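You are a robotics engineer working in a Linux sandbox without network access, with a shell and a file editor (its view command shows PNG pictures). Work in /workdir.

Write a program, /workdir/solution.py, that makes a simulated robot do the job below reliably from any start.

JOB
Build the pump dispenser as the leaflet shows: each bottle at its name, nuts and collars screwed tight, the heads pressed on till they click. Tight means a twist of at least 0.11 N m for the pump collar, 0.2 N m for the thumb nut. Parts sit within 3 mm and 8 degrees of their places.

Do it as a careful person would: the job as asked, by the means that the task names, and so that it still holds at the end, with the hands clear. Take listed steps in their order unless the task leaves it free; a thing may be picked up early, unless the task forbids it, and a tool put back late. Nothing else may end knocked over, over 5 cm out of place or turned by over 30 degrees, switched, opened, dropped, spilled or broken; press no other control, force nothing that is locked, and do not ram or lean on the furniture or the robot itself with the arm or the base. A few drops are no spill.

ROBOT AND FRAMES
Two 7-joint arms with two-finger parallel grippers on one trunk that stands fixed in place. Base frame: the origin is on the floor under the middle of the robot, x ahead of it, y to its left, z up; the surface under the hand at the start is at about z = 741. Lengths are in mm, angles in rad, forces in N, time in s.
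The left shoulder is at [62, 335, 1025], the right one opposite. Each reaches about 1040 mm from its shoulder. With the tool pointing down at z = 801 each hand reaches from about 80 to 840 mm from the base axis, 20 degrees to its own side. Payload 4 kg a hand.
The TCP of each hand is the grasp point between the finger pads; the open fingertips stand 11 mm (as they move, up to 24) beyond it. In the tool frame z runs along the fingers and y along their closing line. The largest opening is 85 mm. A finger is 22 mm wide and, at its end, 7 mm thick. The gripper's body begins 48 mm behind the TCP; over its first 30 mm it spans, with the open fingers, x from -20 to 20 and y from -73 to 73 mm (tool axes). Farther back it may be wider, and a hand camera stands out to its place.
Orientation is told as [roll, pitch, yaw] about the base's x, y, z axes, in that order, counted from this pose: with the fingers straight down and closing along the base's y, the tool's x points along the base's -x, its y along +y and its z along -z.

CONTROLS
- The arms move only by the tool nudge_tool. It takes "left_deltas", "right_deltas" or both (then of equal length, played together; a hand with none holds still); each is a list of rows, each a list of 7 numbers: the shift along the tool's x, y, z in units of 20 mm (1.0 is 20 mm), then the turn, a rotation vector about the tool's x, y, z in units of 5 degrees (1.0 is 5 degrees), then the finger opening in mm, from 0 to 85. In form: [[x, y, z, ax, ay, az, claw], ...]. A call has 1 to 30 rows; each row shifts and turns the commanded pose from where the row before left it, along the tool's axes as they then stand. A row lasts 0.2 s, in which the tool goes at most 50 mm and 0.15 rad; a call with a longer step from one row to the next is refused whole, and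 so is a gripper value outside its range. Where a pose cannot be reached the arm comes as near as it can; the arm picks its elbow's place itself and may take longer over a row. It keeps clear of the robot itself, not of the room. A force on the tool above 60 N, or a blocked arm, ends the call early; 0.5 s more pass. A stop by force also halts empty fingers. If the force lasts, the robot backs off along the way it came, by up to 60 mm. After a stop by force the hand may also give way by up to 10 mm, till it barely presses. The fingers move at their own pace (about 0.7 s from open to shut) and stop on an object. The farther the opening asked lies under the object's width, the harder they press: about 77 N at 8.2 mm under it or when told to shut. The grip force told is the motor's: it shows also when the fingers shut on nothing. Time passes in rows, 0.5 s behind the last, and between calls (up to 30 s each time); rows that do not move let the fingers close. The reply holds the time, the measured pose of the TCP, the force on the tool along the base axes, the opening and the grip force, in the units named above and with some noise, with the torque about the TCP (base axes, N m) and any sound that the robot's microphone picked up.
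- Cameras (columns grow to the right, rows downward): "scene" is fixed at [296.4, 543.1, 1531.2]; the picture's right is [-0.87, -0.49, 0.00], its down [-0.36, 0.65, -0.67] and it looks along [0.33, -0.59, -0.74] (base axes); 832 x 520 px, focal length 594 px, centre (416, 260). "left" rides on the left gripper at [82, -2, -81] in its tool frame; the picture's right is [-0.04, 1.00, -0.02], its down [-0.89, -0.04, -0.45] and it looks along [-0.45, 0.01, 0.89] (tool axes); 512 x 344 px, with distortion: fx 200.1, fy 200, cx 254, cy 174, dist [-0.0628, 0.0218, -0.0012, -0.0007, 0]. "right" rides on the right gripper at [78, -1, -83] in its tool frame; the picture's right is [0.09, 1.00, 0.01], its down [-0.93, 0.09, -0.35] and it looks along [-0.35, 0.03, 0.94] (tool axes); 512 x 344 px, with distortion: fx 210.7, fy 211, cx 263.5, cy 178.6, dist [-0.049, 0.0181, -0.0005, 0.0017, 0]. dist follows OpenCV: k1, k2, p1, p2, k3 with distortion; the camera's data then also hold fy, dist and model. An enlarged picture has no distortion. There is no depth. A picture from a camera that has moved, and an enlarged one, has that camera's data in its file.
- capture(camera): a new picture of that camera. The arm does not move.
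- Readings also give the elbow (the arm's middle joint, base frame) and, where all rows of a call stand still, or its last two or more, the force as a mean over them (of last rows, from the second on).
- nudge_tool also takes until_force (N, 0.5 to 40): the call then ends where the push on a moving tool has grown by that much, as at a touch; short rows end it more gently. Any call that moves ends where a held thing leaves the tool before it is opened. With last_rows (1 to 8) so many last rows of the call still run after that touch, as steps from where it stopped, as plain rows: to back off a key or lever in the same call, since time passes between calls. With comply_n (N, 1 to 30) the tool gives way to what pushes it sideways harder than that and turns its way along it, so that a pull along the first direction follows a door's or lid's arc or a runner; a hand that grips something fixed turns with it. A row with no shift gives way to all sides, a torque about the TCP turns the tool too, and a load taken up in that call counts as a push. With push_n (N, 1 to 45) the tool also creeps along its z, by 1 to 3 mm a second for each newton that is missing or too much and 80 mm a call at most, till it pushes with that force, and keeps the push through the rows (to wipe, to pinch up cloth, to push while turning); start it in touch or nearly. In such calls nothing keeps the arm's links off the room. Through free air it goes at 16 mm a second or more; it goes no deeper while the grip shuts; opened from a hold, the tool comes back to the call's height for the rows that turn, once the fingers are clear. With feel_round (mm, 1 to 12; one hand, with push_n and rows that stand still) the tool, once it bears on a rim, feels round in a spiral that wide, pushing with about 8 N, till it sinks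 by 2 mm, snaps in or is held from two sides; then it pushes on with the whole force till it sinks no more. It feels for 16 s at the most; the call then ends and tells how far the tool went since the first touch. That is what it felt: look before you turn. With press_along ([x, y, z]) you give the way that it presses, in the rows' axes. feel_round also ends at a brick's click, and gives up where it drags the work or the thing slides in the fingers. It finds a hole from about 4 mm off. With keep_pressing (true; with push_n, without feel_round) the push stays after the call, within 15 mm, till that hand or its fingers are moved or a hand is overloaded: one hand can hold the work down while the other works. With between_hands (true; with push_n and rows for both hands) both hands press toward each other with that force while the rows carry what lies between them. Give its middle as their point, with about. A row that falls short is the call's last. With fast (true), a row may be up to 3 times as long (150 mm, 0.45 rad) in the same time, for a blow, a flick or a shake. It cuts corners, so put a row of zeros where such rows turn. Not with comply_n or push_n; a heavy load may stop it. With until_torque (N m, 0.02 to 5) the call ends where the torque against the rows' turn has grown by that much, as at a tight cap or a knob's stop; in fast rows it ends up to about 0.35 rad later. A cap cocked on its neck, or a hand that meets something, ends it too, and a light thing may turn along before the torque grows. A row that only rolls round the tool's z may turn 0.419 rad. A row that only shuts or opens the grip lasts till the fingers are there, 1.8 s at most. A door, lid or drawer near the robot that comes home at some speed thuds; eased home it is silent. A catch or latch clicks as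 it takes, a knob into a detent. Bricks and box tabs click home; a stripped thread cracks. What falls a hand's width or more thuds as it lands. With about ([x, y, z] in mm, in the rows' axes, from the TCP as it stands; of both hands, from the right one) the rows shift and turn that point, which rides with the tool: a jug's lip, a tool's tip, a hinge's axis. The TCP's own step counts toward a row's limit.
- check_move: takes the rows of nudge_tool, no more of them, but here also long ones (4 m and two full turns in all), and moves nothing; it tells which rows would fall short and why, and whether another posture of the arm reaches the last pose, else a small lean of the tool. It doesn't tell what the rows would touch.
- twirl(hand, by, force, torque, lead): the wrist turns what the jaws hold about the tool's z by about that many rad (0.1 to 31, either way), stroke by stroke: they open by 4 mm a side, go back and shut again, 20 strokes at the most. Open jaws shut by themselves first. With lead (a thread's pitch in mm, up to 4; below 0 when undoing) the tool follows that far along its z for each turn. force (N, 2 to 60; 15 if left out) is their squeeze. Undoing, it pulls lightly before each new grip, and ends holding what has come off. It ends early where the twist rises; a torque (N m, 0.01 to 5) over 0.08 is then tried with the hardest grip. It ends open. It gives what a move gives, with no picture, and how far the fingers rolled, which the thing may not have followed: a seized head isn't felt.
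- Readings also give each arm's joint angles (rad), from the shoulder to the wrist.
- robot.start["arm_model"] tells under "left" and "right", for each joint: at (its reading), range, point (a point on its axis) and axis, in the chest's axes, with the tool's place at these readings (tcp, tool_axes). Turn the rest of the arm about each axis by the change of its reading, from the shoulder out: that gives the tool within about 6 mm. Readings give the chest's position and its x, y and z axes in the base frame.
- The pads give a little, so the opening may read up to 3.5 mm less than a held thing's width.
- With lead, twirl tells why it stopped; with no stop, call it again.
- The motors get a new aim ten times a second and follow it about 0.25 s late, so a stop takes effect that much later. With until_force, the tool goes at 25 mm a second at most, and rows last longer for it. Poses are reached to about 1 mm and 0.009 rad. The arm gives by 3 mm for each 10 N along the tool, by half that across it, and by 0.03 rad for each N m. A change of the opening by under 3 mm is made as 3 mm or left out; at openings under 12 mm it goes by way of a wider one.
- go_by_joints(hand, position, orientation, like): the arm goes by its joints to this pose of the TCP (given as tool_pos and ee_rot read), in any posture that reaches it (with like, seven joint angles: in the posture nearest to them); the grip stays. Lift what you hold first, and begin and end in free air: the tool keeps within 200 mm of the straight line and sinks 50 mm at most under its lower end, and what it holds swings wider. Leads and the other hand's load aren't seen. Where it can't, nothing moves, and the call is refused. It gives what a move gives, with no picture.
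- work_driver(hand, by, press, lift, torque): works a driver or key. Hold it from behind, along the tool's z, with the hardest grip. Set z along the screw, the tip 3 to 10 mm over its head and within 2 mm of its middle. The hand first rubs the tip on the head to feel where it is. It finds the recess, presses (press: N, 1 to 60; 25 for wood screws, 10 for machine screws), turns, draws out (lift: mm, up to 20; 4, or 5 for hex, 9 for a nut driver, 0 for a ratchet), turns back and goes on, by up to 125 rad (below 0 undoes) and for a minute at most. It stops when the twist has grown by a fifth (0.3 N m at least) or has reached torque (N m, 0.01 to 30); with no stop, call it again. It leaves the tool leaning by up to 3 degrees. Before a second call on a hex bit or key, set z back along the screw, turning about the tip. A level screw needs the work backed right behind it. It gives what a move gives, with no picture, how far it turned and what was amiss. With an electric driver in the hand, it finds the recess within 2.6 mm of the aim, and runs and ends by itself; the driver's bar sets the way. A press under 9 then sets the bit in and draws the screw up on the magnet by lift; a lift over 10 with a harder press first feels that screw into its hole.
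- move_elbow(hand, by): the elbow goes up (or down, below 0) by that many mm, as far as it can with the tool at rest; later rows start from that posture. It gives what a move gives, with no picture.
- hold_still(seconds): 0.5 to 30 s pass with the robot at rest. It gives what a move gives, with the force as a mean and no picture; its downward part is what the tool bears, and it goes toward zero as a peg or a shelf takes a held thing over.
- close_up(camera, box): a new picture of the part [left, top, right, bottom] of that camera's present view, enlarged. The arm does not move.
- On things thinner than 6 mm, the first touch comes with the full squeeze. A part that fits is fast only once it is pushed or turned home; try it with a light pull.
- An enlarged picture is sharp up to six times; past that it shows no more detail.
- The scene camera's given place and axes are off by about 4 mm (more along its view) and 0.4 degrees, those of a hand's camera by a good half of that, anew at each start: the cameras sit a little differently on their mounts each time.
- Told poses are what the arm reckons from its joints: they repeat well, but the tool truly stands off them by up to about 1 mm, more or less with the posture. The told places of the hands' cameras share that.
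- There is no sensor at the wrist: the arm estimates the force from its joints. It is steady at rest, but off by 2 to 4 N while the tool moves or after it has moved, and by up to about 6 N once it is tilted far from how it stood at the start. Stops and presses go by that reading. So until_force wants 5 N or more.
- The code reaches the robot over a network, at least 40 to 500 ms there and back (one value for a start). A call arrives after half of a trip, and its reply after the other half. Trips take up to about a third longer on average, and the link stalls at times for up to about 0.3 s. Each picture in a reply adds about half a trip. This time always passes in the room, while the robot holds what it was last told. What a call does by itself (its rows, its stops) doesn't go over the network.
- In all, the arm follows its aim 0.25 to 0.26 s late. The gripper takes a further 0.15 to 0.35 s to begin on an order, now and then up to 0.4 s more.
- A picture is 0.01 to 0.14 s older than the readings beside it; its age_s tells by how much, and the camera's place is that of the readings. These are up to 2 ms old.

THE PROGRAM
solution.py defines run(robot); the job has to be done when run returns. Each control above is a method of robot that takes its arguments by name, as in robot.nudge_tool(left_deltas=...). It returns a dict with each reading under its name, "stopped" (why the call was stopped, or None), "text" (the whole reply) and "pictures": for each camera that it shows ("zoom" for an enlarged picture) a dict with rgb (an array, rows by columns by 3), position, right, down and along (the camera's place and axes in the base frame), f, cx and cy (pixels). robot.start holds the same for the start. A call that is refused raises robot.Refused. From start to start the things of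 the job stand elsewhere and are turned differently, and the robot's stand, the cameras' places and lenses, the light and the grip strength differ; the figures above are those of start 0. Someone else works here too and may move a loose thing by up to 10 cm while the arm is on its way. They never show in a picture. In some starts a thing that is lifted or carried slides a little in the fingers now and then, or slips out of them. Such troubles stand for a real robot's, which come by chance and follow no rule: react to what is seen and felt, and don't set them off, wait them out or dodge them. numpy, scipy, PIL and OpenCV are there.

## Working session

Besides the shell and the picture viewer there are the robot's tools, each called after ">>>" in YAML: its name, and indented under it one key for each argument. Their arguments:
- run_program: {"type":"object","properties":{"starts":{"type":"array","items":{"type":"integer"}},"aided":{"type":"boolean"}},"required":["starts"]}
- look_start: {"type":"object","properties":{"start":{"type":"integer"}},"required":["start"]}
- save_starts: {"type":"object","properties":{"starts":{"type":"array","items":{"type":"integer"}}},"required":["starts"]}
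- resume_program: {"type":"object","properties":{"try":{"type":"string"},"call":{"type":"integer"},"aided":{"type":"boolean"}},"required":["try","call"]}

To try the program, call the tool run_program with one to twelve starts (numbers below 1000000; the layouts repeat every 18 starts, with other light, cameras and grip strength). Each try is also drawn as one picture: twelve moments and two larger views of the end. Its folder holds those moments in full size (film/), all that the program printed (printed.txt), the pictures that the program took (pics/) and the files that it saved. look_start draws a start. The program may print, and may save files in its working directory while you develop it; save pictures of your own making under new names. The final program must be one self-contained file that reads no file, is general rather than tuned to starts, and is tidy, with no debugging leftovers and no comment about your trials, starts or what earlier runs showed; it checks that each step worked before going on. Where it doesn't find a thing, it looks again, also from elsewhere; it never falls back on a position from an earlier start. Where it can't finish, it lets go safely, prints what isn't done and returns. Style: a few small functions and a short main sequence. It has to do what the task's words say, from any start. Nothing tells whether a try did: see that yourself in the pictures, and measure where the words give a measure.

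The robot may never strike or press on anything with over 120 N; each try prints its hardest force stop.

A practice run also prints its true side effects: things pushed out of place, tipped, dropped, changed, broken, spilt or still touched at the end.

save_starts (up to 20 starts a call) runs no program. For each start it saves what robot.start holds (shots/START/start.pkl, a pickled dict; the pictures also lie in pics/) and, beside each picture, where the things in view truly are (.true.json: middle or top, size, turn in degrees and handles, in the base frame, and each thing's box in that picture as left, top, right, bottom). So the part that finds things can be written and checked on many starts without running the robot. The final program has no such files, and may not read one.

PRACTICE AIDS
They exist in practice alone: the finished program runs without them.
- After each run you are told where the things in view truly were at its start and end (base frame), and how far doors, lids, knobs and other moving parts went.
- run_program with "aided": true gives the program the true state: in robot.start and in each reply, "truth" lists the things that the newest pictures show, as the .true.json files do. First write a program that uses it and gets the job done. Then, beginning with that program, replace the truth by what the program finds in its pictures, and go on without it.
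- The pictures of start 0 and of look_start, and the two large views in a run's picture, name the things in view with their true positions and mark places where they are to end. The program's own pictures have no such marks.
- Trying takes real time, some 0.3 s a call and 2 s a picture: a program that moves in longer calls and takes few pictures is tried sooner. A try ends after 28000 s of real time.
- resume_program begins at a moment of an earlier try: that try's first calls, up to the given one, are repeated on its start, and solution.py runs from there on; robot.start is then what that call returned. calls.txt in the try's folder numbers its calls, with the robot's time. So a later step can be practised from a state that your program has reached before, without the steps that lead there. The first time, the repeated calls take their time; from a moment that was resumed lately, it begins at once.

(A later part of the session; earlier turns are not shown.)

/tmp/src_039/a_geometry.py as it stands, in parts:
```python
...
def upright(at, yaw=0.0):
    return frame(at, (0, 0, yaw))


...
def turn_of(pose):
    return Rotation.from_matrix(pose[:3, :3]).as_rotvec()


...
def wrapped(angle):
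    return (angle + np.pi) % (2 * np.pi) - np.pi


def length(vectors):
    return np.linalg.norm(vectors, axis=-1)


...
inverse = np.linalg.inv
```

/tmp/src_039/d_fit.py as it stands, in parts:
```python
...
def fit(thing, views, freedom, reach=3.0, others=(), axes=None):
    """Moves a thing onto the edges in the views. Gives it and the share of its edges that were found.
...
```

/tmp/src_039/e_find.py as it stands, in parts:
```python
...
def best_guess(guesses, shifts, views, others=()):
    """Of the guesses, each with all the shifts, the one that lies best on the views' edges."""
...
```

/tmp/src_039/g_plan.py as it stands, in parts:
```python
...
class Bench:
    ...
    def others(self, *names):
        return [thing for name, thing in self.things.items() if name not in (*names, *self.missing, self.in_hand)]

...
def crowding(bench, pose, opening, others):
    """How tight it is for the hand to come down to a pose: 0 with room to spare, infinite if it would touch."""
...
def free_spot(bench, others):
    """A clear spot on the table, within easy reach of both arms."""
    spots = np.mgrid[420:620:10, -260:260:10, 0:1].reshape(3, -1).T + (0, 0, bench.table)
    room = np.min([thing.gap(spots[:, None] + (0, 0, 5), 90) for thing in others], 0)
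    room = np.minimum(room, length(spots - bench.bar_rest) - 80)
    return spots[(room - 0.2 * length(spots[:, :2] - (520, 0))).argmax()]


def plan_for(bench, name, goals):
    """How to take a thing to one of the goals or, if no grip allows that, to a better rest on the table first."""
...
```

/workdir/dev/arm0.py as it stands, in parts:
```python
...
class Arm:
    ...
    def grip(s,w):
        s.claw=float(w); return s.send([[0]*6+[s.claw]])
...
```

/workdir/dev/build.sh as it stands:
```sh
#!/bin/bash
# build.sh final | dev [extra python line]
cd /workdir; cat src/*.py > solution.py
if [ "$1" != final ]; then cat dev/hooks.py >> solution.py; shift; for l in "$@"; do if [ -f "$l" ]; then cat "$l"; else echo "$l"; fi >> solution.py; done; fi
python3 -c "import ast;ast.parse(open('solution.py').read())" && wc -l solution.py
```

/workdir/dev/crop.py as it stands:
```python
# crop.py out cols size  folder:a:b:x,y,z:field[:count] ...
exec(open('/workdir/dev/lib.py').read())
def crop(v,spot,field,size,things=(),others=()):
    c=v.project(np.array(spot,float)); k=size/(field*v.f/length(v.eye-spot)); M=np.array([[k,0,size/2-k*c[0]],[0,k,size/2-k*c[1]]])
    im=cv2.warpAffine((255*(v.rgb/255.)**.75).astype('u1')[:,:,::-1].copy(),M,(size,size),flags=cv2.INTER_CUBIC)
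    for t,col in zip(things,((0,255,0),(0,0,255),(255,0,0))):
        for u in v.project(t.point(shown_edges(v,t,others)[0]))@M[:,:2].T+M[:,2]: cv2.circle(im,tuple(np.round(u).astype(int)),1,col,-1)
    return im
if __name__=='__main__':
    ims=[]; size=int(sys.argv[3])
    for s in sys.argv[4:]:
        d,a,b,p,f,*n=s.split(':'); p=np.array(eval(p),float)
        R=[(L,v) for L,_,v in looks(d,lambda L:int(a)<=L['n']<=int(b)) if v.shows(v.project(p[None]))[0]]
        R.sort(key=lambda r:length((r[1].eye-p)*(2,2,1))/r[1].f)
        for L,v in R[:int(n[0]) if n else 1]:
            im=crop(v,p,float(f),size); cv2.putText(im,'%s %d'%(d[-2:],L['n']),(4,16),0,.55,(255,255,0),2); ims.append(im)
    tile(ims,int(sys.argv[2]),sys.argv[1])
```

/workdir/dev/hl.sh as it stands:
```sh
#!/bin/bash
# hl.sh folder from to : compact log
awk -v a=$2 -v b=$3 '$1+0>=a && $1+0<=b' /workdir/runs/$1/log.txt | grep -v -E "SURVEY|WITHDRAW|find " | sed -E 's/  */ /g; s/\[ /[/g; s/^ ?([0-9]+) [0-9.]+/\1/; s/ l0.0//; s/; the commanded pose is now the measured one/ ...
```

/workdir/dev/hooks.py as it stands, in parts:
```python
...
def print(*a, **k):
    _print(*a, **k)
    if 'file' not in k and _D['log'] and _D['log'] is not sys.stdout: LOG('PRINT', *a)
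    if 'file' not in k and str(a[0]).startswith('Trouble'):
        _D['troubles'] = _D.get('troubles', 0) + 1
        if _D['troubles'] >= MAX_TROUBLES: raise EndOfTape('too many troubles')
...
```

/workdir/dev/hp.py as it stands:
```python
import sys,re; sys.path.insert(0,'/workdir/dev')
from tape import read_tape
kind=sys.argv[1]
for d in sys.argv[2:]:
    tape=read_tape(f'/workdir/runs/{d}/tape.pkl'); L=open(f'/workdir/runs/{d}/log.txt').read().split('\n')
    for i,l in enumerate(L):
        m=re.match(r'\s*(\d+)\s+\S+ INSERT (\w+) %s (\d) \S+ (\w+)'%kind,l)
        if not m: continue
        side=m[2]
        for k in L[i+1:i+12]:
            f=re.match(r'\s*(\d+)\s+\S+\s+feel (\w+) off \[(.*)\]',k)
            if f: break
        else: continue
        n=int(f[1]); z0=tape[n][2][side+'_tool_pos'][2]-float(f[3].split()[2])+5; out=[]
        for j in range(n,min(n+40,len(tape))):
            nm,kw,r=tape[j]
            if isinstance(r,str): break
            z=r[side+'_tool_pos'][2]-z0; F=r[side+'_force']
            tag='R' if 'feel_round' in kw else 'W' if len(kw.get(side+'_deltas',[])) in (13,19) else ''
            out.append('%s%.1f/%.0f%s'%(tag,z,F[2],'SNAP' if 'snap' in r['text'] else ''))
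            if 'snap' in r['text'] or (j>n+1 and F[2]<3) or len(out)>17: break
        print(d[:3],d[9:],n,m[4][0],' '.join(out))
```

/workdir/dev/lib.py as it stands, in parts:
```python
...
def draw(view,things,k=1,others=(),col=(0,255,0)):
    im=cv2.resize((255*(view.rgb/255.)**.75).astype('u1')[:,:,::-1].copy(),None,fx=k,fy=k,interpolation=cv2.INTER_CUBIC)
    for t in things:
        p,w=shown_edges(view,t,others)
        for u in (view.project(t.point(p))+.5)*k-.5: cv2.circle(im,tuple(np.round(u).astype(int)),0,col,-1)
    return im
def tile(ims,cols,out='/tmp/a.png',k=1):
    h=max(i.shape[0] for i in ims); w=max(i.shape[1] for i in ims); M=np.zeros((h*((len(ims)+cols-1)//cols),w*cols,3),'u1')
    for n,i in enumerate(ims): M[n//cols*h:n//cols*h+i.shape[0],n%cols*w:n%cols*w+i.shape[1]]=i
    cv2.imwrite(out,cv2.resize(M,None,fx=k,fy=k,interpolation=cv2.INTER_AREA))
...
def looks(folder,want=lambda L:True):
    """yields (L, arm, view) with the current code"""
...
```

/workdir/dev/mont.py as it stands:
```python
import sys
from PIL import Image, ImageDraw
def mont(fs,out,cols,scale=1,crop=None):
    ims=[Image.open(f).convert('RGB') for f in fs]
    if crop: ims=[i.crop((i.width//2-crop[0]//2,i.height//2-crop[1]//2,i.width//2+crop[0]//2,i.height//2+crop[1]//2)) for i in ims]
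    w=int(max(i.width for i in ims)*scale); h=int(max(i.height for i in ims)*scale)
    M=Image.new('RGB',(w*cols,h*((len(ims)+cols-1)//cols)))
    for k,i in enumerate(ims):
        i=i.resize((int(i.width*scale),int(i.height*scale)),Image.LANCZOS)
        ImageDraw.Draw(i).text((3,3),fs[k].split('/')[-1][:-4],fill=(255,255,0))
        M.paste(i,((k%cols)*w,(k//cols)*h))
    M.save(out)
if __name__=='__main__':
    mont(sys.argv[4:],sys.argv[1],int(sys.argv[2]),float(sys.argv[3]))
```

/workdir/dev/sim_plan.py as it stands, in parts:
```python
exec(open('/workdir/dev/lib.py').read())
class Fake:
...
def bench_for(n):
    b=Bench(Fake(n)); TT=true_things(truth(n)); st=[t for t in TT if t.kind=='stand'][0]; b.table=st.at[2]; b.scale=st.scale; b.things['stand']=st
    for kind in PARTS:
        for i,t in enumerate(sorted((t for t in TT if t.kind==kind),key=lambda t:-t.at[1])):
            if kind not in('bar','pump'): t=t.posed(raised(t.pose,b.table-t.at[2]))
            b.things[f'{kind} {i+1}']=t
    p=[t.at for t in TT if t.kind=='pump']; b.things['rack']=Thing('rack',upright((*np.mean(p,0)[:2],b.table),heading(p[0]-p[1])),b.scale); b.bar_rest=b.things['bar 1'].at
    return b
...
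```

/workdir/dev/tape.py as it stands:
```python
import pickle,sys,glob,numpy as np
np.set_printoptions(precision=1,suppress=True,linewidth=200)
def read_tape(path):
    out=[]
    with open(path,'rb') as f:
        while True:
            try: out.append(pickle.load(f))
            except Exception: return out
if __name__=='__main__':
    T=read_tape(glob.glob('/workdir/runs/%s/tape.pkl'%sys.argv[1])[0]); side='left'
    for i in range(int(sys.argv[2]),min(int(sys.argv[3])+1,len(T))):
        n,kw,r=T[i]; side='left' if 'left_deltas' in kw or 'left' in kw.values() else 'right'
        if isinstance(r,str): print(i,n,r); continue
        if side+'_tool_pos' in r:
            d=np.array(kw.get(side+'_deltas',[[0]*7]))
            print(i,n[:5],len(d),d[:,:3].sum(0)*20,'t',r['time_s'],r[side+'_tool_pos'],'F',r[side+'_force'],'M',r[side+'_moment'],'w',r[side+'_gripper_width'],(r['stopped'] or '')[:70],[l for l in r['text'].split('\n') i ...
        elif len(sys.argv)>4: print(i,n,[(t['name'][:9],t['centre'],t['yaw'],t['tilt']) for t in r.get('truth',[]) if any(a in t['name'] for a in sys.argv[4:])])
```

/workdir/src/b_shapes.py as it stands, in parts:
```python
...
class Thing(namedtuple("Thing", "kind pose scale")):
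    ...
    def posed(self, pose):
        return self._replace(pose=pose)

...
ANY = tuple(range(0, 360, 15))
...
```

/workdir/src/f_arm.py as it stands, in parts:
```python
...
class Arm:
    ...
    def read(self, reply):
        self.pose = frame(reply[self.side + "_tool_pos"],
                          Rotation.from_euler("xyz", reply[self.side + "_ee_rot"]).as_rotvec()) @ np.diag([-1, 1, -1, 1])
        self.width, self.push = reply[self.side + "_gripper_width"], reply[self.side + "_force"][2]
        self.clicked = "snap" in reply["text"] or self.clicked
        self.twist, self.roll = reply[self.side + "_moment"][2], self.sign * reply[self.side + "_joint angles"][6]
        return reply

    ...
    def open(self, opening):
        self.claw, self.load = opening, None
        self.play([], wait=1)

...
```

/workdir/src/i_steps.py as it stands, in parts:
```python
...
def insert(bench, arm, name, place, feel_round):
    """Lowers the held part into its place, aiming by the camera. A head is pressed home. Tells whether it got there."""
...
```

```bash
cd /workdir && cat > /tmp/t.py <<'E'
__name__='x'
exec(open('/workdir/dev/sim_plan.py').read())
for n in (3,14,21):
    b=bench_for(n)
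    for name in ('head 1','head 2','head 3'):
        spot=free_spot(b,b.others(name))
        plan,d=plan_for(b,name,[upright(spot,y) for y in np.radians(ANY[::2])])
        print(n,name,plan and (plan.arm.side,round(np.degrees(np.arcsin(plan.grip[2,0]))),round(crowding(b,b.things[name].pose@plan.grip,39,b.others(name)),1)),d)
E
python3 /tmp/t.py; dev/hl.sh 039_start30 380 415; dev/hl.sh 039_start30 497 528
```

```text
3 head 1 ('right', 0, np.float64(0.2)) True
3 head 2 ('right', 0, np.float64(0.2)) True
3 head 3 ('right', 0, np.float64(0.2)) True
14 head 1 ('right', 0, np.float64(0.2)) True
14 head 2 ('right', 0, np.float64(0.2)) True
14 head 3 ('right', 0, np.float64(0.2)) True
21 head 1 ('right', 0, np.float64(0.2)) True
21 head 2 ('right', 0, np.float64(0.2)) True
21 head 3 ('right', 0, np.float64(0.2)) True
383 see pump@[656.5 12.7 767.3] y-97.9 moved [-0. -0.1 0. ] 0.0 share 0.99
383 FIT_PART collar 1 collar -60
383 PICK_UP collar 1 left side-15 tilt7
386 see collar@[567.9 -76. 730.9] y0.0 moved [0.5 0.8 0. ] 0.0 share 0.88
388 feel False off [-0.3 0. -0.1] push 2.5
389 shut 31.5 at [565.4 -75.3 761.5] roll -0.6
392 INSERT left collar 1 -60 False
394 hand collar shift [-0.4 -0.2 0.2] turn [-0.1 -0.7 -0. ] share 0.93
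394 hand collar shift [-0.6 -0.2 0.5] turn [-0.1 -1.2 -0. ] share 0.94
394 true in tool [-0.3 0.4 9.7] yaw -72 tilt 0
395 see bar@[678.8 65.8 837.6] y67.1 moved [-0.7 -1.3 0. ] -0.0 share 0.74
396 see pump@[703.3 120.1 767.3] y37.1 moved [1.5 -0.1 0. ] 0.0 share 0.64
399 feel True off [1.3 -0.2 12.8] push 2.7
404 nudges [+4 z894.9 F7] [+4 z895.0 F12]
404 INSERT left collar 1 -60 True
406 hand collar shift [-0.4 -0. 0.5] turn [0. -0.2 0. ] share 0.91
406 hand collar shift [-0.7 -0.1 0.9] turn [0. -0.3 0. ] share 0.91
406 true in tool [0.1 1. 9.9] yaw -72 tilt 1
407 see bar@[678.6 65.8 837.6] y67.1 moved [-1.7 0.1 0. ] 0.0 share 0.78
408 see pump@[703.3 120.1 767.3] y37.1 moved [1.7 -0.1 0. ] 0.0 share 0.66
412 feel True off [-1. 1. 5.2] push 2.5
414 SCREW_DOWN collar 1 -60
414 STEADY_STAND right collar@[702.3 121.2 856.5] y-7.9
497 nudges
497 see bar@[679.4 66.6 837.6] y67.0 moved [-0.4 -1.2 0. ] -0.2 share 0.63
498 see collar@[680. 67.4 846.8] y22.0 moved [0.5 0.8 0. ] 0.0 share 0.82
498 FIT_PART collar 3 collar 60
498 PICK_UP collar 3 right side45 tilt7
501 see collar@[742.3 -223. 730.9] y0.0 moved [-0.3 0.2 0. ] 0.0 share 0.90
503 feel False off [-0.4 0.1 -0.2] push 0.1
504 shut 32.0 at [740.4 -224.6 761.5] roll -0.8
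507 INSERT right collar 3 60 False
509 hand collar shift [-0.6 -0.8 0.7] turn [0.1 -0.2 0. ] share 0.71
509 hand collar shift [-1.9 -0.9 2.2] turn [0.1 0.6 0. ] share 0.83
509 true in tool [-0.1 0.2 10.2] yaw -140 tilt 0
510 see bar@[679.3 66.7 837.6] y67.1 moved [-0.7 -0.7 0. ] 0.0 share 0.94
511 see pump@[657.2 13.3 767.3] y-97.9 moved [0.9 1. 0. ] 0.0 share 0.81
513 feel True off [0.2 0.2 9.7] push 0.8
518 nudges [+4 z891.9 F5] [+4 z891.6 F9]
518 INSERT right collar 3 60 True
520 hand collar shift [-0.7 -0.1 0.4] turn [-0. -0.2 -0. ] share 0.81
520 hand collar shift [-1.4 -0. 1.2] turn [0. 0.2 0. ] share 0.79
520 true in tool [-0.6 -0. 9.8] yaw -140 tilt 0
521 see bar@[678.6 64.5 837.6] y67.0 moved [-1.7 -3.1 0. ] -0.1 share 0.76
522 see pump@[657.4 13.5 767.3] y-98.0 moved [1.9 3.3 0. ] 0.0 share 0.81
524 feel True off [0.5 0.7 9.5] push -0.9
527 nudges [+4 z892.3 F3] [+4 z891.8 F8]
527 round ['the right tool went since the first touch: [-2.5, -3.7, -3.9]']
```

```bash
cd /workdir; cp -r src /tmp/src_040; dev/build.sh dev "MAX_TROUBLES=6"
```

```text
1786 solution.py
```

>>> run_program:
  starts: [44,45,46,47,49,50]
  aided: true

```text
start 44: the program ran to its end; ended at 1661 s after 577 calls; force stops 0; side effects: none; picture: runs/040_start44/film.png
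truly, at the start (base frame, mm): dispenser stand middle [676.0, -45.0, 804.0], turned -105.0 degrees; shampoo refill bottle middle [759.0, 106.0, 800.0], turned -106.0 degrees; dip tube pump middle [794.0, -330.0, 814.0], turned -97.0 degrees; conditioner refill bottle middle [835.0, 270.0, 800.0], turned -110.0 degrees; dip tube pump middle [770.0, -370.0, 814.0], turned 104.0 degrees; body wash refill bottle middle [751.0, 207.0, 800.0], turned -132.0 degrees; dip tube pump middle [746.0, -409.0, 814.0], turned -39.0 degrees; locking bar middle [477.0, 94.0, 758.0], turned 129.0 degrees; pump collar middle [671.0, -256.0, 752.0], turned -76.0 degrees; pump head middle [621.0, 272.0, 749.0], turned -67.0 degrees; pump collar middle [613.0, -304.0, 752.0], turned -62.0 degrees; pump head middle [549.0, -345.0, 749.0], turned -76.0 degrees; pump collar middle [612.0, -395.0, 752.0], turned -86.0 degrees; pump head middle [416.0, -273.0, 749.0], turned -84.0 degrees; thumb nut middle [658.0, 144.0, 748.0], turned -88.0 degrees; thumb nut middle [503.0, -135.0, 748.0], turned -93.0 degrees
truly, at the end (base frame, mm): dispenser stand middle [672.0, -34.0, 804.0], turned -104.0 degrees; shampoo refill bottle middle [686.0, 21.0, 813.0], turned -104.0 degrees; conditioner refill bottle middle [672.0, -35.0, 813.0], turned -104.0 degrees; dip tube pump middle [673.0, -35.0, 837.0], turned 128.0 degrees; body wash refill bottle middle [658.0, -91.0, 813.0], turned -104.0 degrees; locking bar middle [672.0, -35.0, 851.0], turned 76.0 degrees; pump collar middle [686.0, 21.0, 866.0], turned -141.0 degrees; pump head middle [675.0, 24.0, 897.0], turned -104.0 degrees; pump collar middle [672.0, -35.0, 866.0], turned -143.0 degrees; pump head middle [646.0, -88.0, 897.0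], turned -105.0 degrees; pump collar middle [658.0, -91.0, 866.0], turned -166.0 degrees; pump head middle [661.0, -32.0, 897.0], turned -103.0 degrees; thumb nut middle [699.0, 74.0, 862.0], turned 150.0 degrees; thumb nut middle [645.0, -143.0, 862.0], turned 125.0 degrees
The dispenser is built.

start 45: the program ran to its end; ended at 1577 s after 578 calls; force stops 0; side effects: none; picture: runs/040_start45/film.png
truly, at the start (base frame, mm): dispenser stand middle [677.0, -52.0, 815.0], turned -99.0 degrees; shampoo refill bottle middle [628.0, 172.0, 810.0], turned -101.0 degrees; dip tube pump middle [712.0, -325.0, 825.0], turned 94.0 degrees; conditioner refill bottle middle [677.0, 252.0, 810.0], turned -118.0 degrees; dip tube pump middle [718.0, -375.0, 825.0], turned 33.0 degrees; body wash refill bottle middle [753.0, 152.0, 810.0], turned -112.0 degrees; dip tube pump middle [724.0, -424.0, 825.0], turned 45.0 degrees; locking bar middle [522.0, 126.0, 763.0], turned -88.0 degrees; pump collar middle [779.0, 76.0, 759.0], turned -112.0 degrees; pump head middle [591.0, -245.0, 756.0], turned -110.0 degrees; pump collar middle [679.0, 160.0, 759.0], turned -80.0 degrees; pump head middle [486.0, -249.0, 756.0], turned -78.0 degrees; pump collar middle [605.0, -390.0, 759.0], turned -98.0 degrees; pump head middle [670.0, -240.0, 756.0], turned 109.0 degrees; thumb nut middle [749.0, -204.0, 755.0], turned -90.0 degrees; thumb nut middle [570.0, -202.0, 755.0], turned -79.0 degrees
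truly, at the end (base frame, mm): dispenser stand middle [661.0, -41.0, 815.0], turned -91.0 degrees; shampoo refill bottle middle [662.0, 20.0, 824.0], turned -91.0 degrees; conditioner refill bottle middle [661.0, -41.0, 824.0], turned -91.0 degrees; dip tube pump middle [660.0, -40.0, 849.0], turned 69.0 degrees; body wash refill bottle middle [660.0, -103.0, 824.0], turned -91.0 degrees; locking bar middle [661.0, -41.0, 865.0], turned -91.0 degrees; pump collar middle [661.0, -41.0, 881.0], turned 67.0 degrees; pump head middle [646.0, -103.0, 914.0], turned -92.0 degrees; pump collar middle [662.0, 20.0, 881.0], turned 114.0 degrees; pump head middle [647.0, -40.0, 914.0], turned -90.0 degrees; pump collar middle [660.0, -103.0, 881.0], turned 142.0 degrees; pump head middle [649.0, 20.0, 914.0], turned -91.0 degrees; thumb nut middle [660.0, -161.0, 876.0], turned 159.0 degrees; thumb nut middle [662.0, 78.0, 876.0], turned -155.0 degrees; pump rack middle [718.0, -374.0, 805.0], turned -83.0 degrees
The dispenser is built.

start 46: the program ran to its end; ended at 1712 s after 578 calls; force stops 0; side effects: none; picture: runs/040_start46/film.png
truly, at the start (base frame, mm): dispenser stand middle [721.0, -41.0, 797.0], turned -93.0 degrees; shampoo refill bottle middle [737.0, 167.0, 793.0], turned -72.0 degrees; dip tube pump middle [747.0, -260.0, 806.0], turned 174.0 degrees; conditioner refill bottle middle [649.0, 376.0, 793.0], turned -118.0 degrees; dip tube pump middle [745.0, -305.0, 806.0], turned -70.0 degrees; body wash refill bottle middle [803.0, 266.0, 793.0], turned -52.0 degrees; dip tube pump middle [743.0, -350.0, 806.0], turned 136.0 degrees; locking bar middle [458.0, 182.0, 747.0], turned 105.0 degrees; pump collar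 middle [670.0, -198.0, 746.0], turned -101.0 degrees; pump head middle [550.0, -77.0, 744.0], turned -110.0 degrees; pump collar middle [640.0, -257.0, 746.0], turned -101.0 degrees; pump head middle [552.0, -270.0, 744.0], turned -69.0 degrees; pump collar middle [682.0, -362.0, 746.0], turned -108.0 degrees; pump head middle [629.0, 181.0, 744.0], turned 79.0 degrees; thumb nut middle [627.0, -208.0, 743.0], turned -62.0 degrees; thumb nut middle [590.0, 290.0, 743.0], turned -103.0 degrees
truly, at the end (base frame, mm): dispenser stand middle [687.0, -41.0, 797.0], turned -96.0 degrees; shampoo refill bottle middle [694.0, 14.0, 806.0], turned -96.0 degrees; dip tube pump middle [694.0, 14.0, 829.0], turned -162.0 degrees; conditioner refill bottle middle [686.0, -42.0, 806.0], turned -96.0 degrees; dip tube pump middle [686.0, -42.0, 829.0], turned -37.0 degrees; body wash refill bottle middle [680.0, -97.0, 806.0], turned -96.0 degrees; dip tube pump middle [680.0, -96.0, 829.0], turned 147.0 degrees; locking bar middle [688.0, -41.0, 843.0], turned 84.0 degrees; pump collar middle [694.0, 14.0, 858.0], turned -78.0 degrees; pump head middle [674.0, -42.0, 888.0], turned -92.0 degrees; pump collar middle [686.0, -42.0, 858.0], turned -63.0 degrees; pump head middle [669.0, -92.0, 889.0], turned -111.0 degrees; pump collar middle [680.0, -97.0, 858.0], turned -85.0 degrees; pump head middle [683.0, 14.0, 888.0], turned -94.0 degrees; thumb nut middle [675.0, -150.0, 853.0], turned -7.0 degrees; thumb nut middle [699.0, 67.0, 853.0], turned -69.0 degrees
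The dispenser is built.

start 47: the program ran to its end; ended at 1910 s after 642 calls; force stops 0; side effects: none; picture: runs/040_start47/film.png
truly, at the start (base frame, mm): dispenser stand middle [700.0, 56.0, 804.0], turned -88.0 degrees; shampoo refill bottle middle [725.0, 357.0, 799.0], turned 120.0 degrees; dip tube pump middle [774.0, -195.0, 815.0], turned -27.0 degrees; conditioner refill bottle middle [634.0, 257.0, 799.0], turned 122.0 degrees; dip tube pump middle [776.0, -245.0, 815.0], turned 101.0 degrees; body wash refill bottle middle [730.0, 456.0, 799.0], turned -68.0 degrees; dip tube pump middle [779.0, -296.0, 815.0], turned 116.0 degrees; locking bar middle [480.0, 104.0, 751.0], turned -76.0 degrees; pump collar middle [654.0, -136.0, 747.0], turned -82.0 degrees; pump head middle [499.0, -141.0, 744.0], turned -46.0 degrees; pump collar middle [693.0, -216.0, 747.0], turned -58.0 degrees; pump head middle [655.0, 352.0, 744.0], turned -109.0 degrees; pump collar middle [685.0, -331.0, 747.0], turned -101.0 degrees; pump head middle [591.0, -156.0, 744.0], turned -76.0 degrees; thumb nut middle [571.0, 295.0, 743.0], turned -101.0 degrees; thumb nut middle [479.0, -245.0, 743.0], turned -103.0 degrees
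truly, at the end (base frame, mm): dispenser stand middle [692.0, 40.0, 804.0], turned -109.0 degrees; shampoo refill bottle middle [713.0, 101.0, 814.0], turned 71.0 degrees; dip tube pump middle [713.0, 102.0, 840.0], turned -15.0 degrees; conditioner refill bottle middle [692.0, 40.0, 814.0], turned 71.0 degrees; dip tube pump middle [691.0, 39.0, 840.0], turned 129.0 degrees; body wash refill bottle middle [672.0, -21.0, 814.0], turned -109.0 degrees; dip tube pump middle [672.0, -22.0, 840.0], turned 148.0 degrees; locking bar middle [692.0, 41.0, 856.0], turned -109.0 degrees; pump collar middle [713.0, 101.0, 872.0], turned -136.0 degrees; pump head middle [679.0, 43.0, 906.0], turned -107.0 degrees; pump collar middle [692.0, 40.0, 872.0], turned -84.0 degrees; pump head middle [701.0, 105.0, 906.0], turned -106.0 degrees; pump collar middle [672.0, -21.0, 872.0], turned -81.0 degrees; pump head middle [660.0, -17.0, 906.0], turned -111.0 degrees; thumb nut middle [732.0, 157.0, 867.0], turned -6.0 degrees; thumb nut middle [653.0, -76.0, 867.0], turned 20.0 degrees
Trouble: the nut is no longer held
The dispenser is built.

start 49: the program ran to its end; ended at 1656 s after 581 calls; force stops 0; side effects: none; picture: runs/040_start49/film.png
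truly, at the start (base frame, mm): dispenser stand middle [695.0, 35.0, 809.0], turned -103.0 degrees; shampoo refill bottle middle [662.0, 298.0, 804.0], turned -80.0 degrees; dip tube pump middle [827.0, -238.0, 818.0], turned -127.0 degrees; conditioner refill bottle middle [727.0, 363.0, 804.0], turned -67.0 degrees; dip tube pump middle [799.0, -275.0, 818.0], turned 69.0 degrees; body wash refill bottle middle [637.0, 427.0, 804.0], turned -124.0 degrees; dip tube pump middle [772.0, -312.0, 818.0], turned 85.0 degrees; locking bar middle [479.0, 155.0, 763.0], turned 94.0 degrees; pump collar middle [571.0, -108.0, 757.0], turned -64.0 degrees; pump head middle [479.0, -98.0, 754.0], turned -75.0 degrees; pump collar middle [632.0, -134.0, 757.0], turned -119.0 degrees; pump head middle [673.0, -170.0, 754.0], turned -59.0 degrees; pump collar middle [648.0, -285.0, 757.0], turned -127.0 degrees; pump head middle [581.0, -336.0, 754.0], turned -85.0 degrees; thumb nut middle [615.0, 193.0, 754.0], turned -102.0 degrees; thumb nut middle [554.0, 181.0, 754.0], turned -83.0 degrees
truly, at the end (base frame, mm): dispenser stand middle [699.0, 44.0, 809.0], turned -118.0 degrees; shampoo refill bottle middle [726.0, 95.0, 818.0], turned -118.0 degrees; dip tube pump middle [726.0, 94.0, 841.0], turned -112.0 degrees; conditioner refill bottle middle [699.0, 44.0, 818.0], turned -118.0 degrees; dip tube pump middle [700.0, 43.0, 841.0], turned 62.0 degrees; body wash refill bottle middle [673.0, -6.0, 818.0], turned -118.0 degrees; dip tube pump middle [673.0, -6.0, 841.0], turned 109.0 degrees; locking bar middle [699.0, 44.0, 855.0], turned 62.0 degrees; pump collar middle [726.0, 95.0, 870.0], turned -66.0 degrees; pump head middle [716.0, 99.0, 901.0], turned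 -118.0 degrees; pump collar middle [699.0, 44.0, 870.0], turned -120.0 degrees; pump head middle [689.0, 49.0, 901.0], turned -118.0 degrees; pump collar middle [673.0, -6.0, 870.0], turned -99.0 degrees; pump head middle [662.0, -1.0, 901.0], turned -118.0 degrees; thumb nut middle [751.0, 143.0, 866.0], turned -150.0 degrees; thumb nut middle [647.0, -54.0, 866.0], turned -119.0 degrees
The dispenser is built.

start 50: the program ran to its end; ended at 1631 s after 583 calls; force stops 0; side effects: none; picture: runs/040_start50/film.png
truly, at the start (base frame, mm): dispenser stand middle [738.0, -151.0, 793.0], turned -102.0 degrees; shampoo refill bottle middle [788.0, 33.0, 788.0], turned -79.0 degrees; dip tube pump middle [780.0, -434.0, 802.0], turned -149.0 degrees; conditioner refill bottle middle [834.0, 139.0, 788.0], turned -91.0 degrees; dip tube pump middle [749.0, -467.0, 802.0], turned -121.0 degrees; body wash refill bottle middle [709.0, 240.0, 788.0], turned -112.0 degrees; dip tube pump middle [718.0, -499.0, 802.0], turned -35.0 degrees; locking bar middle [557.0, 123.0, 748.0], turned -96.0 degrees; pump collar middle [696.0, 170.0, 742.0], turned -123.0 degrees; pump head middle [609.0, -162.0, 740.0], turned -101.0 degrees; pump collar middle [630.0, -373.0, 742.0], turned -95.0 degrees; pump head middle [598.0, -215.0, 740.0], turned -100.0 degrees; pump collar middle [665.0, -463.0, 742.0], turned -84.0 degrees; pump head middle [683.0, -341.0, 740.0], turned -81.0 degrees; thumb nut middle [703.0, 90.0, 739.0], turned -112.0 degrees; thumb nut middle [613.0, -466.0, 739.0], turned -101.0 degrees
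truly, at the end (base frame, mm): dispenser stand middle [650.0, -112.0, 793.0], turned -86.0 degrees; shampoo refill bottle middle [646.0, -56.0, 802.0], turned -86.0 degrees; conditioner refill bottle middle [651.0, -112.0, 802.0], turned -86.0 degrees; dip tube pump middle [651.0, -112.0, 825.0], turned -78.0 degrees; body wash refill bottle middle [653.0, -168.0, 802.0], turned -86.0 degrees; locking bar middle [650.0, -112.0, 839.0], turned -86.0 degrees; pump collar middle [646.0, -56.0, 853.0], turned -37.0 degrees; pump head middle [634.0, -57.0, 883.0], turned -88.0 degrees; pump collar middle [651.0, -112.0, 853.0], turned 36.0 degrees; pump head middle [640.0, -113.0, 883.0], turned -84.0 degrees; pump collar middle [653.0, -168.0, 853.0], turned 48.0 degrees; pump head middle [642.0, -170.0, 884.0], turned -85.0 degrees; thumb nut middle [643.0, -3.0, 849.0], turned -25.0 degrees; thumb nut middle [657.0, -220.0, 849.0], turned 28.0 degrees; pump rack middle [749.0, -467.0, 784.0], turned -133.0 degrees
The dispenser is built.
```

```bash
cd /workdir; python3 dev/hp.py head 040_start{44,45,46,47,49,50}; for s in 46; do n=$(grep -m1 "FIT_PART head 1" runs/040_start$s/log.txt | awk '{print $1}'); dev/hl.sh 040_start$s $n 700 | grep -v nudges | cut -c1-140; done; for s in 44 45 47 49 50; do grep -E "PICK_UP head|see head.* 8[6-9][0-9]\.|see head.* 9[0-9][0-9]\." runs/040_start$s/log.txt | awk '{ if ($3=="PICK_UP") printf "%s %s %s ", $6,$7,$8; else printf "-> %s | ", $(NF-2)}'; echo; done
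```

```text
040 44 504 T 0.3/7 R-1.8/6 -1.9/11 -2.0/15 W-5.1/10SNAP
040 44 529 T 0.2/8 R-2.0/9 -1.9/13 -2.3/16 W-6.1/13SNAP
040 44 557 T 1.3/1 R0.9/6 0.7/11 0.4/15 W-0.9/14 -1.0/19 -1.4/24 W-2.7/22 -2.8/27 -6.9/27SNAP
040 45 515 T 1.5/3 R0.5/10 0.4/15 W-0.2/11 -1.1/14 -1.8/18 -6.1/19SNAP
040 45 545 T 0.6/1 R-1.8/8 -1.9/12 -5.7/13SNAP
040 45 567 T 0.3/1 R-2.4/7 -2.5/12 -6.1/12SNAP
040 46 510 T 0.8/2 R0.1/9 -0.0/12 -0.2/17 W-1.5/16 -1.6/21 -1.7/23 W-6.0/20SNAP
040 46 540 T 0.3/2 R-1.4/8 -1.7/12 -1.9/16 W-4.0/13 -4.2/18 -6.2/21SNAP
040 46 570 T -0.8/8 R-4.0/1SNAP
040 47 550 T 1.2/9 R0.4/10 0.2/14 W-0.2/12 -0.3/17 -0.4/22 W-2.0/21 -2.1/25 -2.2/30 -2.2/33 W-6.3/27SNAP
040 47 586 T 1.5/8 R0.8/11 0.7/14 W0.1/12 0.1/17 -0.2/22 -0.6/25 W-2.5/25 -2.5/29 -2.5/33 W-6.8/28SNAP
040 47 622 T 1.9/2 R0.6/8 0.4/12 0.2/16 W-0.3/17 -0.3/20 -0.7/24 W-2.5/24 -2.6/29 -2.6/32 W-6.9/27SNAP
040 49 493 T 0.9/8 R-0.2/8 -0.3/13 -0.3/17 W-0.7/18 -0.7/22 W-1.2/20 -1.2/25 -1.4/30 -1.4/34 W-5.5/30SNAP
040 49 527 T 0.7/6 R-0.7/9 -0.9/13 -1.4/17 W-1.5/14 -1.6/18 -1.5/23 W-2.5/21 -2.6/26 -2.8/30 -2.9/33 W-6.2/29SNAP
040 49 560 T 1.6/0 R-0.2/6 -0.3/11 -0.3/16 W-0.7/15 -0.7/20 -0.8/24 W-2.0/23 -2.0/27 -2.1/31 W-5.5/30SNAP
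040 50 501 T 0.8/1 R-0.6/9 -0.9/14 -1.0/17 W-3.1/17 -3.2/20 -5.7/23SNAP
040 50 533 T 1.2/12 R-0.4/11 -0.5/15 W-0.7/17 -0.8/20 -0.8/24 W-1.8/23 -1.8/27 -1.8/31 W-5.6/28SNAP
040 50 567 T -0.6/6 R-1.8/8 -2.1/12 -2.2/17 W-3.7/15 -3.9/20 -5.9/22SNAP
493 see collar@[682.4 -89.2 847.6] y14.3 moved [-0.4 -1.4 0. ] 0.0 share 0.90
493 FIT_PART head 1 head -60
493 PICK_UP head 1 left side-60 tilt-15
496 see head@[617. 184.1 735.6] y78.1 moved [-0.6 0.7 0. ] -0.6 share 0.67
498 feel False off [-1.2 0.1 -1.2] push -0.1
501 shut 21.1 at [621.5 185.1 763.5] roll -0.4
504 INSERT left head 1 -60 True
507 see bar@[684.9 -33.4 837.8] y89.4 moved [1.9 -0.6 0. ] 0.1 share 0.74
508 see collar@[685. 21.7 847.6] y14.4 moved [-0.5 -1.4 0. ] 0.0 share 0.69
510 feel True off [1.4 0.1 5.8] push 2.1
511 round ['the left tool went since the first touch: [5.7, -2.2, -0.6]']
517 ! nudge_tool None ['heard: snap']
524 see head@[691.7 19. 879.3] y-89.7 moved [-0.6 0.3 0. ] 0.8 share 0.71
524 FIT_PART head 2 head 0
524 PICK_UP head 2 right side120 tilt7
527 see head@[560.3 -80.5 735.6] y-111.0 moved [-0.3 0.5 0. ] 1.1 share 0.78
529 feel False off [-0.5 0.5 -0.3] push 1.9
532 shut 21.1 at [558. -80.7 762.9] roll 0.4
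535 INSERT right head 2 0 True
537 see bar@[687.6 -43.5 837.8] y87.7 moved [-3.6 -6. 0. ] -1.7 share 0.77
538 see collar@[687.8 -34.8 847.8] y27.7 moved [0.2 8.7 0. ] 0.0 share 0.86
540 feel True off [0.7 0.3 5.3] push 1.9
541 round ['the right tool went since the first touch: [-1.4, -6.4, -1.8]']
546 ! nudge_tool None ['heard: snap']
553 see head@[686.9 -39.8 879.3] y-89.8 moved [0.7 0.6 0. ] 2.4 share 0.85
553 FIT_PART head 3 head 60
553 PICK_UP head 3 right side90 tilt0
555 see head@[562.2 -265.2 735.6] y-67.4 moved [-1.1 -0. 0. ] 1.7 share 0.78
557 feel False off [-0.1 -0.7 -0.3] push 1.2
560 shut 21.1 at [561.8 -265.1 761.6] roll -0.2
563 INSERT right head 3 60 True
565 see bar@[688.8 -37.8 837.8] y85.2 moved [1.9 2. 0. ] -2.5 share 0.80
566 see collar@[683.6 -94.5 847.6] y10.2 moved [-0.5 -0.4 0. ] 0.0 share 0.89
570 feel False off [1.3 0.5 4.2] push 7.9
571 round ['the right tool went since the first touch: [-4.8, 0.0, -3.2]']
571 ! nudge_tool stopped in row 2 (right hand): it sank and bears again, or is held from two sides ['heard: snap']
575 see head@[678.8 -95.7 879.3] y-101.2 moved [-1.2 -1.3 0. ] -6.4 share 0.78
575 PARK
578 PRINT The dispenser is built.
578 END real 3654
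left side75 tilt7 -> 0.1 | left side60 tilt7 -> 0.9 | right side105 tilt0 -> 0.7 | 
right side-90 tilt15 left side75 tilt7 -> -1.2 | right side105 tilt0 -> 0.0 | right side120 tilt0 -> 0.0 | 
left side105 tilt7 -> 3.6 | left side60 tilt7 -> 1.3 | right side90 tilt7 -> -2.0 | 
left side75 tilt7 -> -0.5 | right side120 tilt15 -> 0.8 | right side120 tilt7 -> -1.3 | 
right side120 tilt0 right side120 tilt0 -> 0.4 | left side105 tilt38 -> 4.8 | right side90 tilt0 -> 2.1 | 
```

```bash
cd /workdir && cat > dev/tt.py <<'E'
import sys; sys.path.insert(0,'/workdir/dev')
from tape import read_tape
d,a,b,name=sys.argv[1],int(sys.argv[2]),int(sys.argv[3]),sys.argv[4].split(',')
t=read_tape(f'/workdir/runs/{d}/tape.pkl')
for i in range(a,min(b+1,len(t))):
    n,k,r=t[i]
    if isinstance(r,str): continue
    s=[x for x in('left','right') if x+'_deltas' in k or k.get('camera')==x or k.get('hand')==x][0]
    print(i,n[:5],r[s+'_tool_pos'],r[s+'_force'],r[s+'_moment'],r[s+'_gripper_width'],[(x['name'][-4:],x['centre'],x['yaw'],x['tilt']) for x in r.get('truth',[]) if any(m in x['name'] for m in name) and abs(x['centre'][1]-r[s+'_tool_pos'][1])<30] if r.get('pictures') else '')
E
python3 dev/tt.py 040_start46 564 578 head,dip; python3 dev/crop.py /tmp/a.png 3 420 040_start46:566:566:650,-100,905:110:1 040_start46:571:571:675,-95,890:80:1 040_start46:575:575:675,-95,890:80:1 2>&1 | tail -3; ls runs/040_start46/dbg | tail -3; ls runs/040_start46/film | tail -4
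```

```text
564 nudge [651.9, -94.4, 924.5] [-0.7, -0.2, 1.3] [-0.03, -0.02, 0.0] 21.1 
0565_see_bar.jpg
0566_see_collar.jpg
0575_see_head.jpg
08_910s.png
09_1289s.png
10_1470s.png
11_1712s.pngTraceback (most recent call last):
  File "/workdir/dev/tt.py", line 9, in <module>
    print(i,n[:5],r[s+'_tool_pos'],r[s+'_force'],r[s+'_moment'],r[s+'_gripper_width'],[(x['name'][-4:],x['centre'],x['yaw'],x['tilt']) for x in r.get('truth',[]) if any(m in x['name'] for m in name) and abs(x['centre'][1]-r[s+'_tool_pos'][1])<30] if r.get('pictures') else '')
                  ~^^^^^^^^^^^^^^^
KeyError: 'right_tool_pos'
```

```bash
cd /workdir && sed -i "s/r\[s+'\(_[a-z_]*\)'\],/r.get(s+'\1',''),/g; s/ and abs(x\['centre'\]\[1\]-r\[s+'_tool_pos'\]\[1\])<30//" dev/tt.py; python3 dev/tt.py 040_start46 564 578 head,dip; python3 dev/mont.py /tmp/a.png 2 1 runs/040_start46/dbg/0566_see_collar.jpg runs/040_start46/dbg/0575_see_head.jpg
```

```text
564 nudge [651.9, -94.4, 924.5] [-0.7, -0.2, 1.3] [-0.03, -0.02, 0.0] 21.1 
565 close     [('pump', [695.0, 16.0, 829.0], -161.0, 0), ('pump', [688.0, -40.0, 829.0], -36.0, 0), ('pump', [684.0, -95.0, 829.0], 145.0, 0), ('head', [676.0, -39.0, 888.0], -91.0, 0), ('head', [642.0, -91.0, 907.0], -109.0, 1), ('head', [683.0, 17.0, 888.0], -93.0, 1)]
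566 close     [('pump', [695.0, 16.0, 829.0], -161.0, 0), ('pump', [688.0, -40.0, 829.0], -36.0, 0), ('pump', [684.0, -95.0, 829.0], 145.0, 0), ('head', [676.0, -39.0, 888.0], -91.0, 0), ('head', [642.0, -91.0, 907.0], -109.0, 1), ('head', [683.0, 17.0, 888.0], -93.0, 1)]
567 nudge [683.3, -95.0, 919.3] [-0.8, 0.4, 0.7] [-0.03, -0.15, 0.01] 21.1 
568 nudge [682.9, -93.6, 920.6] [-0.5, -0.3, 0.3] [0.14, -0.24, -0.04] 21.1 
569 nudge [683.2, -94.9, 920.6] [-0.7, 0.1, 0.3] [0.1, -0.22, -0.05] 21.1 
570 nudge [684.4, -93.8, 909.5] [-1.9, -0.9, 7.9] [-0.1, -0.05, 0.14] 21.1 
571 nudge [679.5, -94.2, 906.3] [0.5, -0.9, 0.9] [0.04, 0.03, -0.06] 21.1 
572 nudge [679.5, -94.2, 906.2] [0.5, -0.2, 0.4] [0.05, 0.01, -0.07] 37.6 
573 nudge [679.5, -94.1, 940.6] [-0.7, 0.4, -0.3] [-0.11, -0.03, -0.04] 37.6 
574 nudge [647.5, -91.7, 950.7] [0.0, 1.1, 0.8] [-0.13, 0.01, -0.13] 37.6 
575 close     [('pump', [694.0, 14.0, 829.0], -162.0, 0), ('pump', [686.0, -42.0, 829.0], -37.0, 0), ('pump', [680.0, -96.0, 829.0], 147.0, 0), ('head', [674.0, -42.0, 888.0], -92.0, 0), ('head', [669.0, -92.0, 889.0], -111.0, 2), ('head', [683.0, 14.0, 888.0], -94.0, 1)]
576 nudge [647.3, -91.1, 991.3] [0.3, 0.3, -0.6] [-0.03, 0.12, -0.19] 37.6 
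577 nudge [400.3, 479.9, 1029.8] [0.4, -1.1, 0.3] [0.44, 0.06, 0.18] 36.7 
578 nudge [399.7, -480.1, 1030.1] [-0.2, 0.3, -0.6] [-0.09, 0.05, 0.03] 37.6 
```

View /tmp/a.png

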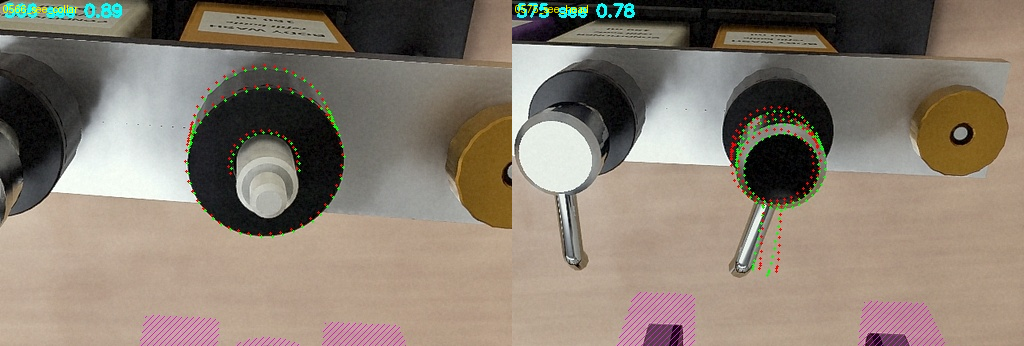

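```bash
cd /workdir && cat > dev/h4.py <<'E'
exec(open('/workdir/dev/lib.py').read())
def spin_of(arm,view):
    held=arm.held; pads=arm.pose
    guess=best_guess([held.posed(held.pose@upright((0,0,0),s)) for s in np.radians(np.arange(-40,41,2))], np.mgrid[-4:5,0:1,0:1].reshape(3,-1).T@pads[:3,:3].T,[view])
    seen,share=fit(guess,[view],(1,1,0,0,0,4,0),1.2,axes=held.pose)
    f=lambda t:np.degrees(turn_of(inverse(held.pose)@t.pose)[2])
    return seen,share,f(guess),f(seen)
ims=[]
for d in sys.argv[1:]:
    for L,a,v in looks(d,lambda L:L['kw'].get('at_load') and L['load'][0]=='head'):
        T=[t for t in L['truth'] if 'head' in t['name'] and length(np.array(t['centre'])-a.held.middle)<25]
        if not T or T[0]['tilt']>9 or a.held.lean>.2: continue
        true=np.degrees(wrapped(np.radians(T[0]['yaw'])-a.held.yaw)); out=[]
        load=a.load
        for e in (0,15,-15):
            a.load=load.posed(load.pose@upright((0,0,0),np.radians(e)))
            seen,share,g,s=spin_of(a,v); out.append('%5.1f %5.1f %.2f |'%(g+e-true,s+e-true,share))
            if e==0:
                im=draw(v,[seen],1); cv2.putText(im,'%s %d %.1f'%(d[9:],L['n'],s-true),(4,16),0,.55,(255,255,0),2); ims.append((abs(s-true),im))
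        print(d[:3],d[9:],L['n'],'true %.0f'%true,*out)
tile([i for _,i in sorted(ims,key=lambda p:-p[0])[:6]],3)
E
python3 dev/h4.py 029_start4 034_start14 034_start17 037_start{12,15,16,3}
```

```text
029 4 504 true 1  -1.0  -1.2 0.44 |   4.0   2.2 0.41 |   4.0   2.2 0.41 |
029 4 527 true -0   2.5   2.0 0.49 |   3.5   1.9 0.54 |   3.5   1.9 0.54 |
029 4 548 true -0 -36.0 -35.9 0.53 |  -1.0  -0.8 0.57 |  -1.0  -0.8 0.57 |
029 4 573 true -0   4.2   1.8 0.70 |   3.2   0.8 0.66 | -40.8 -40.8 0.61 |
034 14 53 true -2   3.9   3.3 0.54 |   2.9   3.0 0.59 |   2.9   3.0 0.59 |
034 14 490 true -3  -3.3  -3.3 0.62 |  -2.3  -3.4 0.60 |  -2.3  -3.4 0.60 |
034 14 509 true -3 -31.3 -31.3 0.57 | -20.3 -18.6 0.60 | -40.3 -40.3 0.61 |
034 17 570 true 1  -1.0  -0.1 0.60 |  48.0  48.0 0.58 |  -2.0  -0.2 0.57 |
034 17 596 true 0  -0.1   0.8 0.70 |  -1.1   0.8 0.70 |  -1.1   0.8 0.70 |
034 17 611 true -1  -5.3  -1.1 0.63 |  -4.3  -1.0 0.64 |  -4.3  -1.1 0.61 |
034 17 631 true -1   0.8   0.9 0.65 |   1.8   0.9 0.62 |   1.8   0.9 0.62 |
037 12 498 true 0   2.0   1.7 0.51 |  41.0  41.0 0.47 |   3.0   2.0 0.46 |
037 12 530 true -2  -0.4  -0.2 0.49 |  42.6  42.7 0.45 |  10.6  10.6 0.41 |
037 12 613 true -12   0.0   0.4 0.50 |  -1.0   0.3 0.51 |  -1.0   0.3 0.51 |
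037 15 541 true 0  -0.1   1.9 0.52 |  -1.1   1.8 0.52 | -45.1 -45.1 0.58 |
037 15 572 true 1 -32.9 -32.9 0.56 | -11.9 -10.0 0.54 | -11.9 -10.0 0.54 |
037 16 514 true -1  -1.4   0.3 0.51 |  -2.4  -3.0 0.54 |  -2.4  -3.1 0.54 |
037 16 545 true 1 -39.2 -39.2 0.61 |  51.8  51.8 0.52 | -50.2 -50.2 0.55 |
037 16 574 true 0 -20.0 -21.4 0.61 |   1.0   1.5 0.65 |   1.0   1.6 0.62 |
037 3 54 true 6  -0.0  -0.7 0.66 |  -7.0  -7.0 0.59 |  -7.0  -7.0 0.59 |
037 3 571 true 0  -0.3   0.9 0.62 |   0.7   0.9 0.62 |   0.7   0.9 0.62 |
037 3 596 true -2   3.8   1.7 0.65 |   4.8   1.8 0.64 |   4.8   1.8 0.64 |
037 3 618 true -2   0.2   1.6 0.68 |   1.2   1.6 0.68 |   1.2   1.6 0.67 |
```

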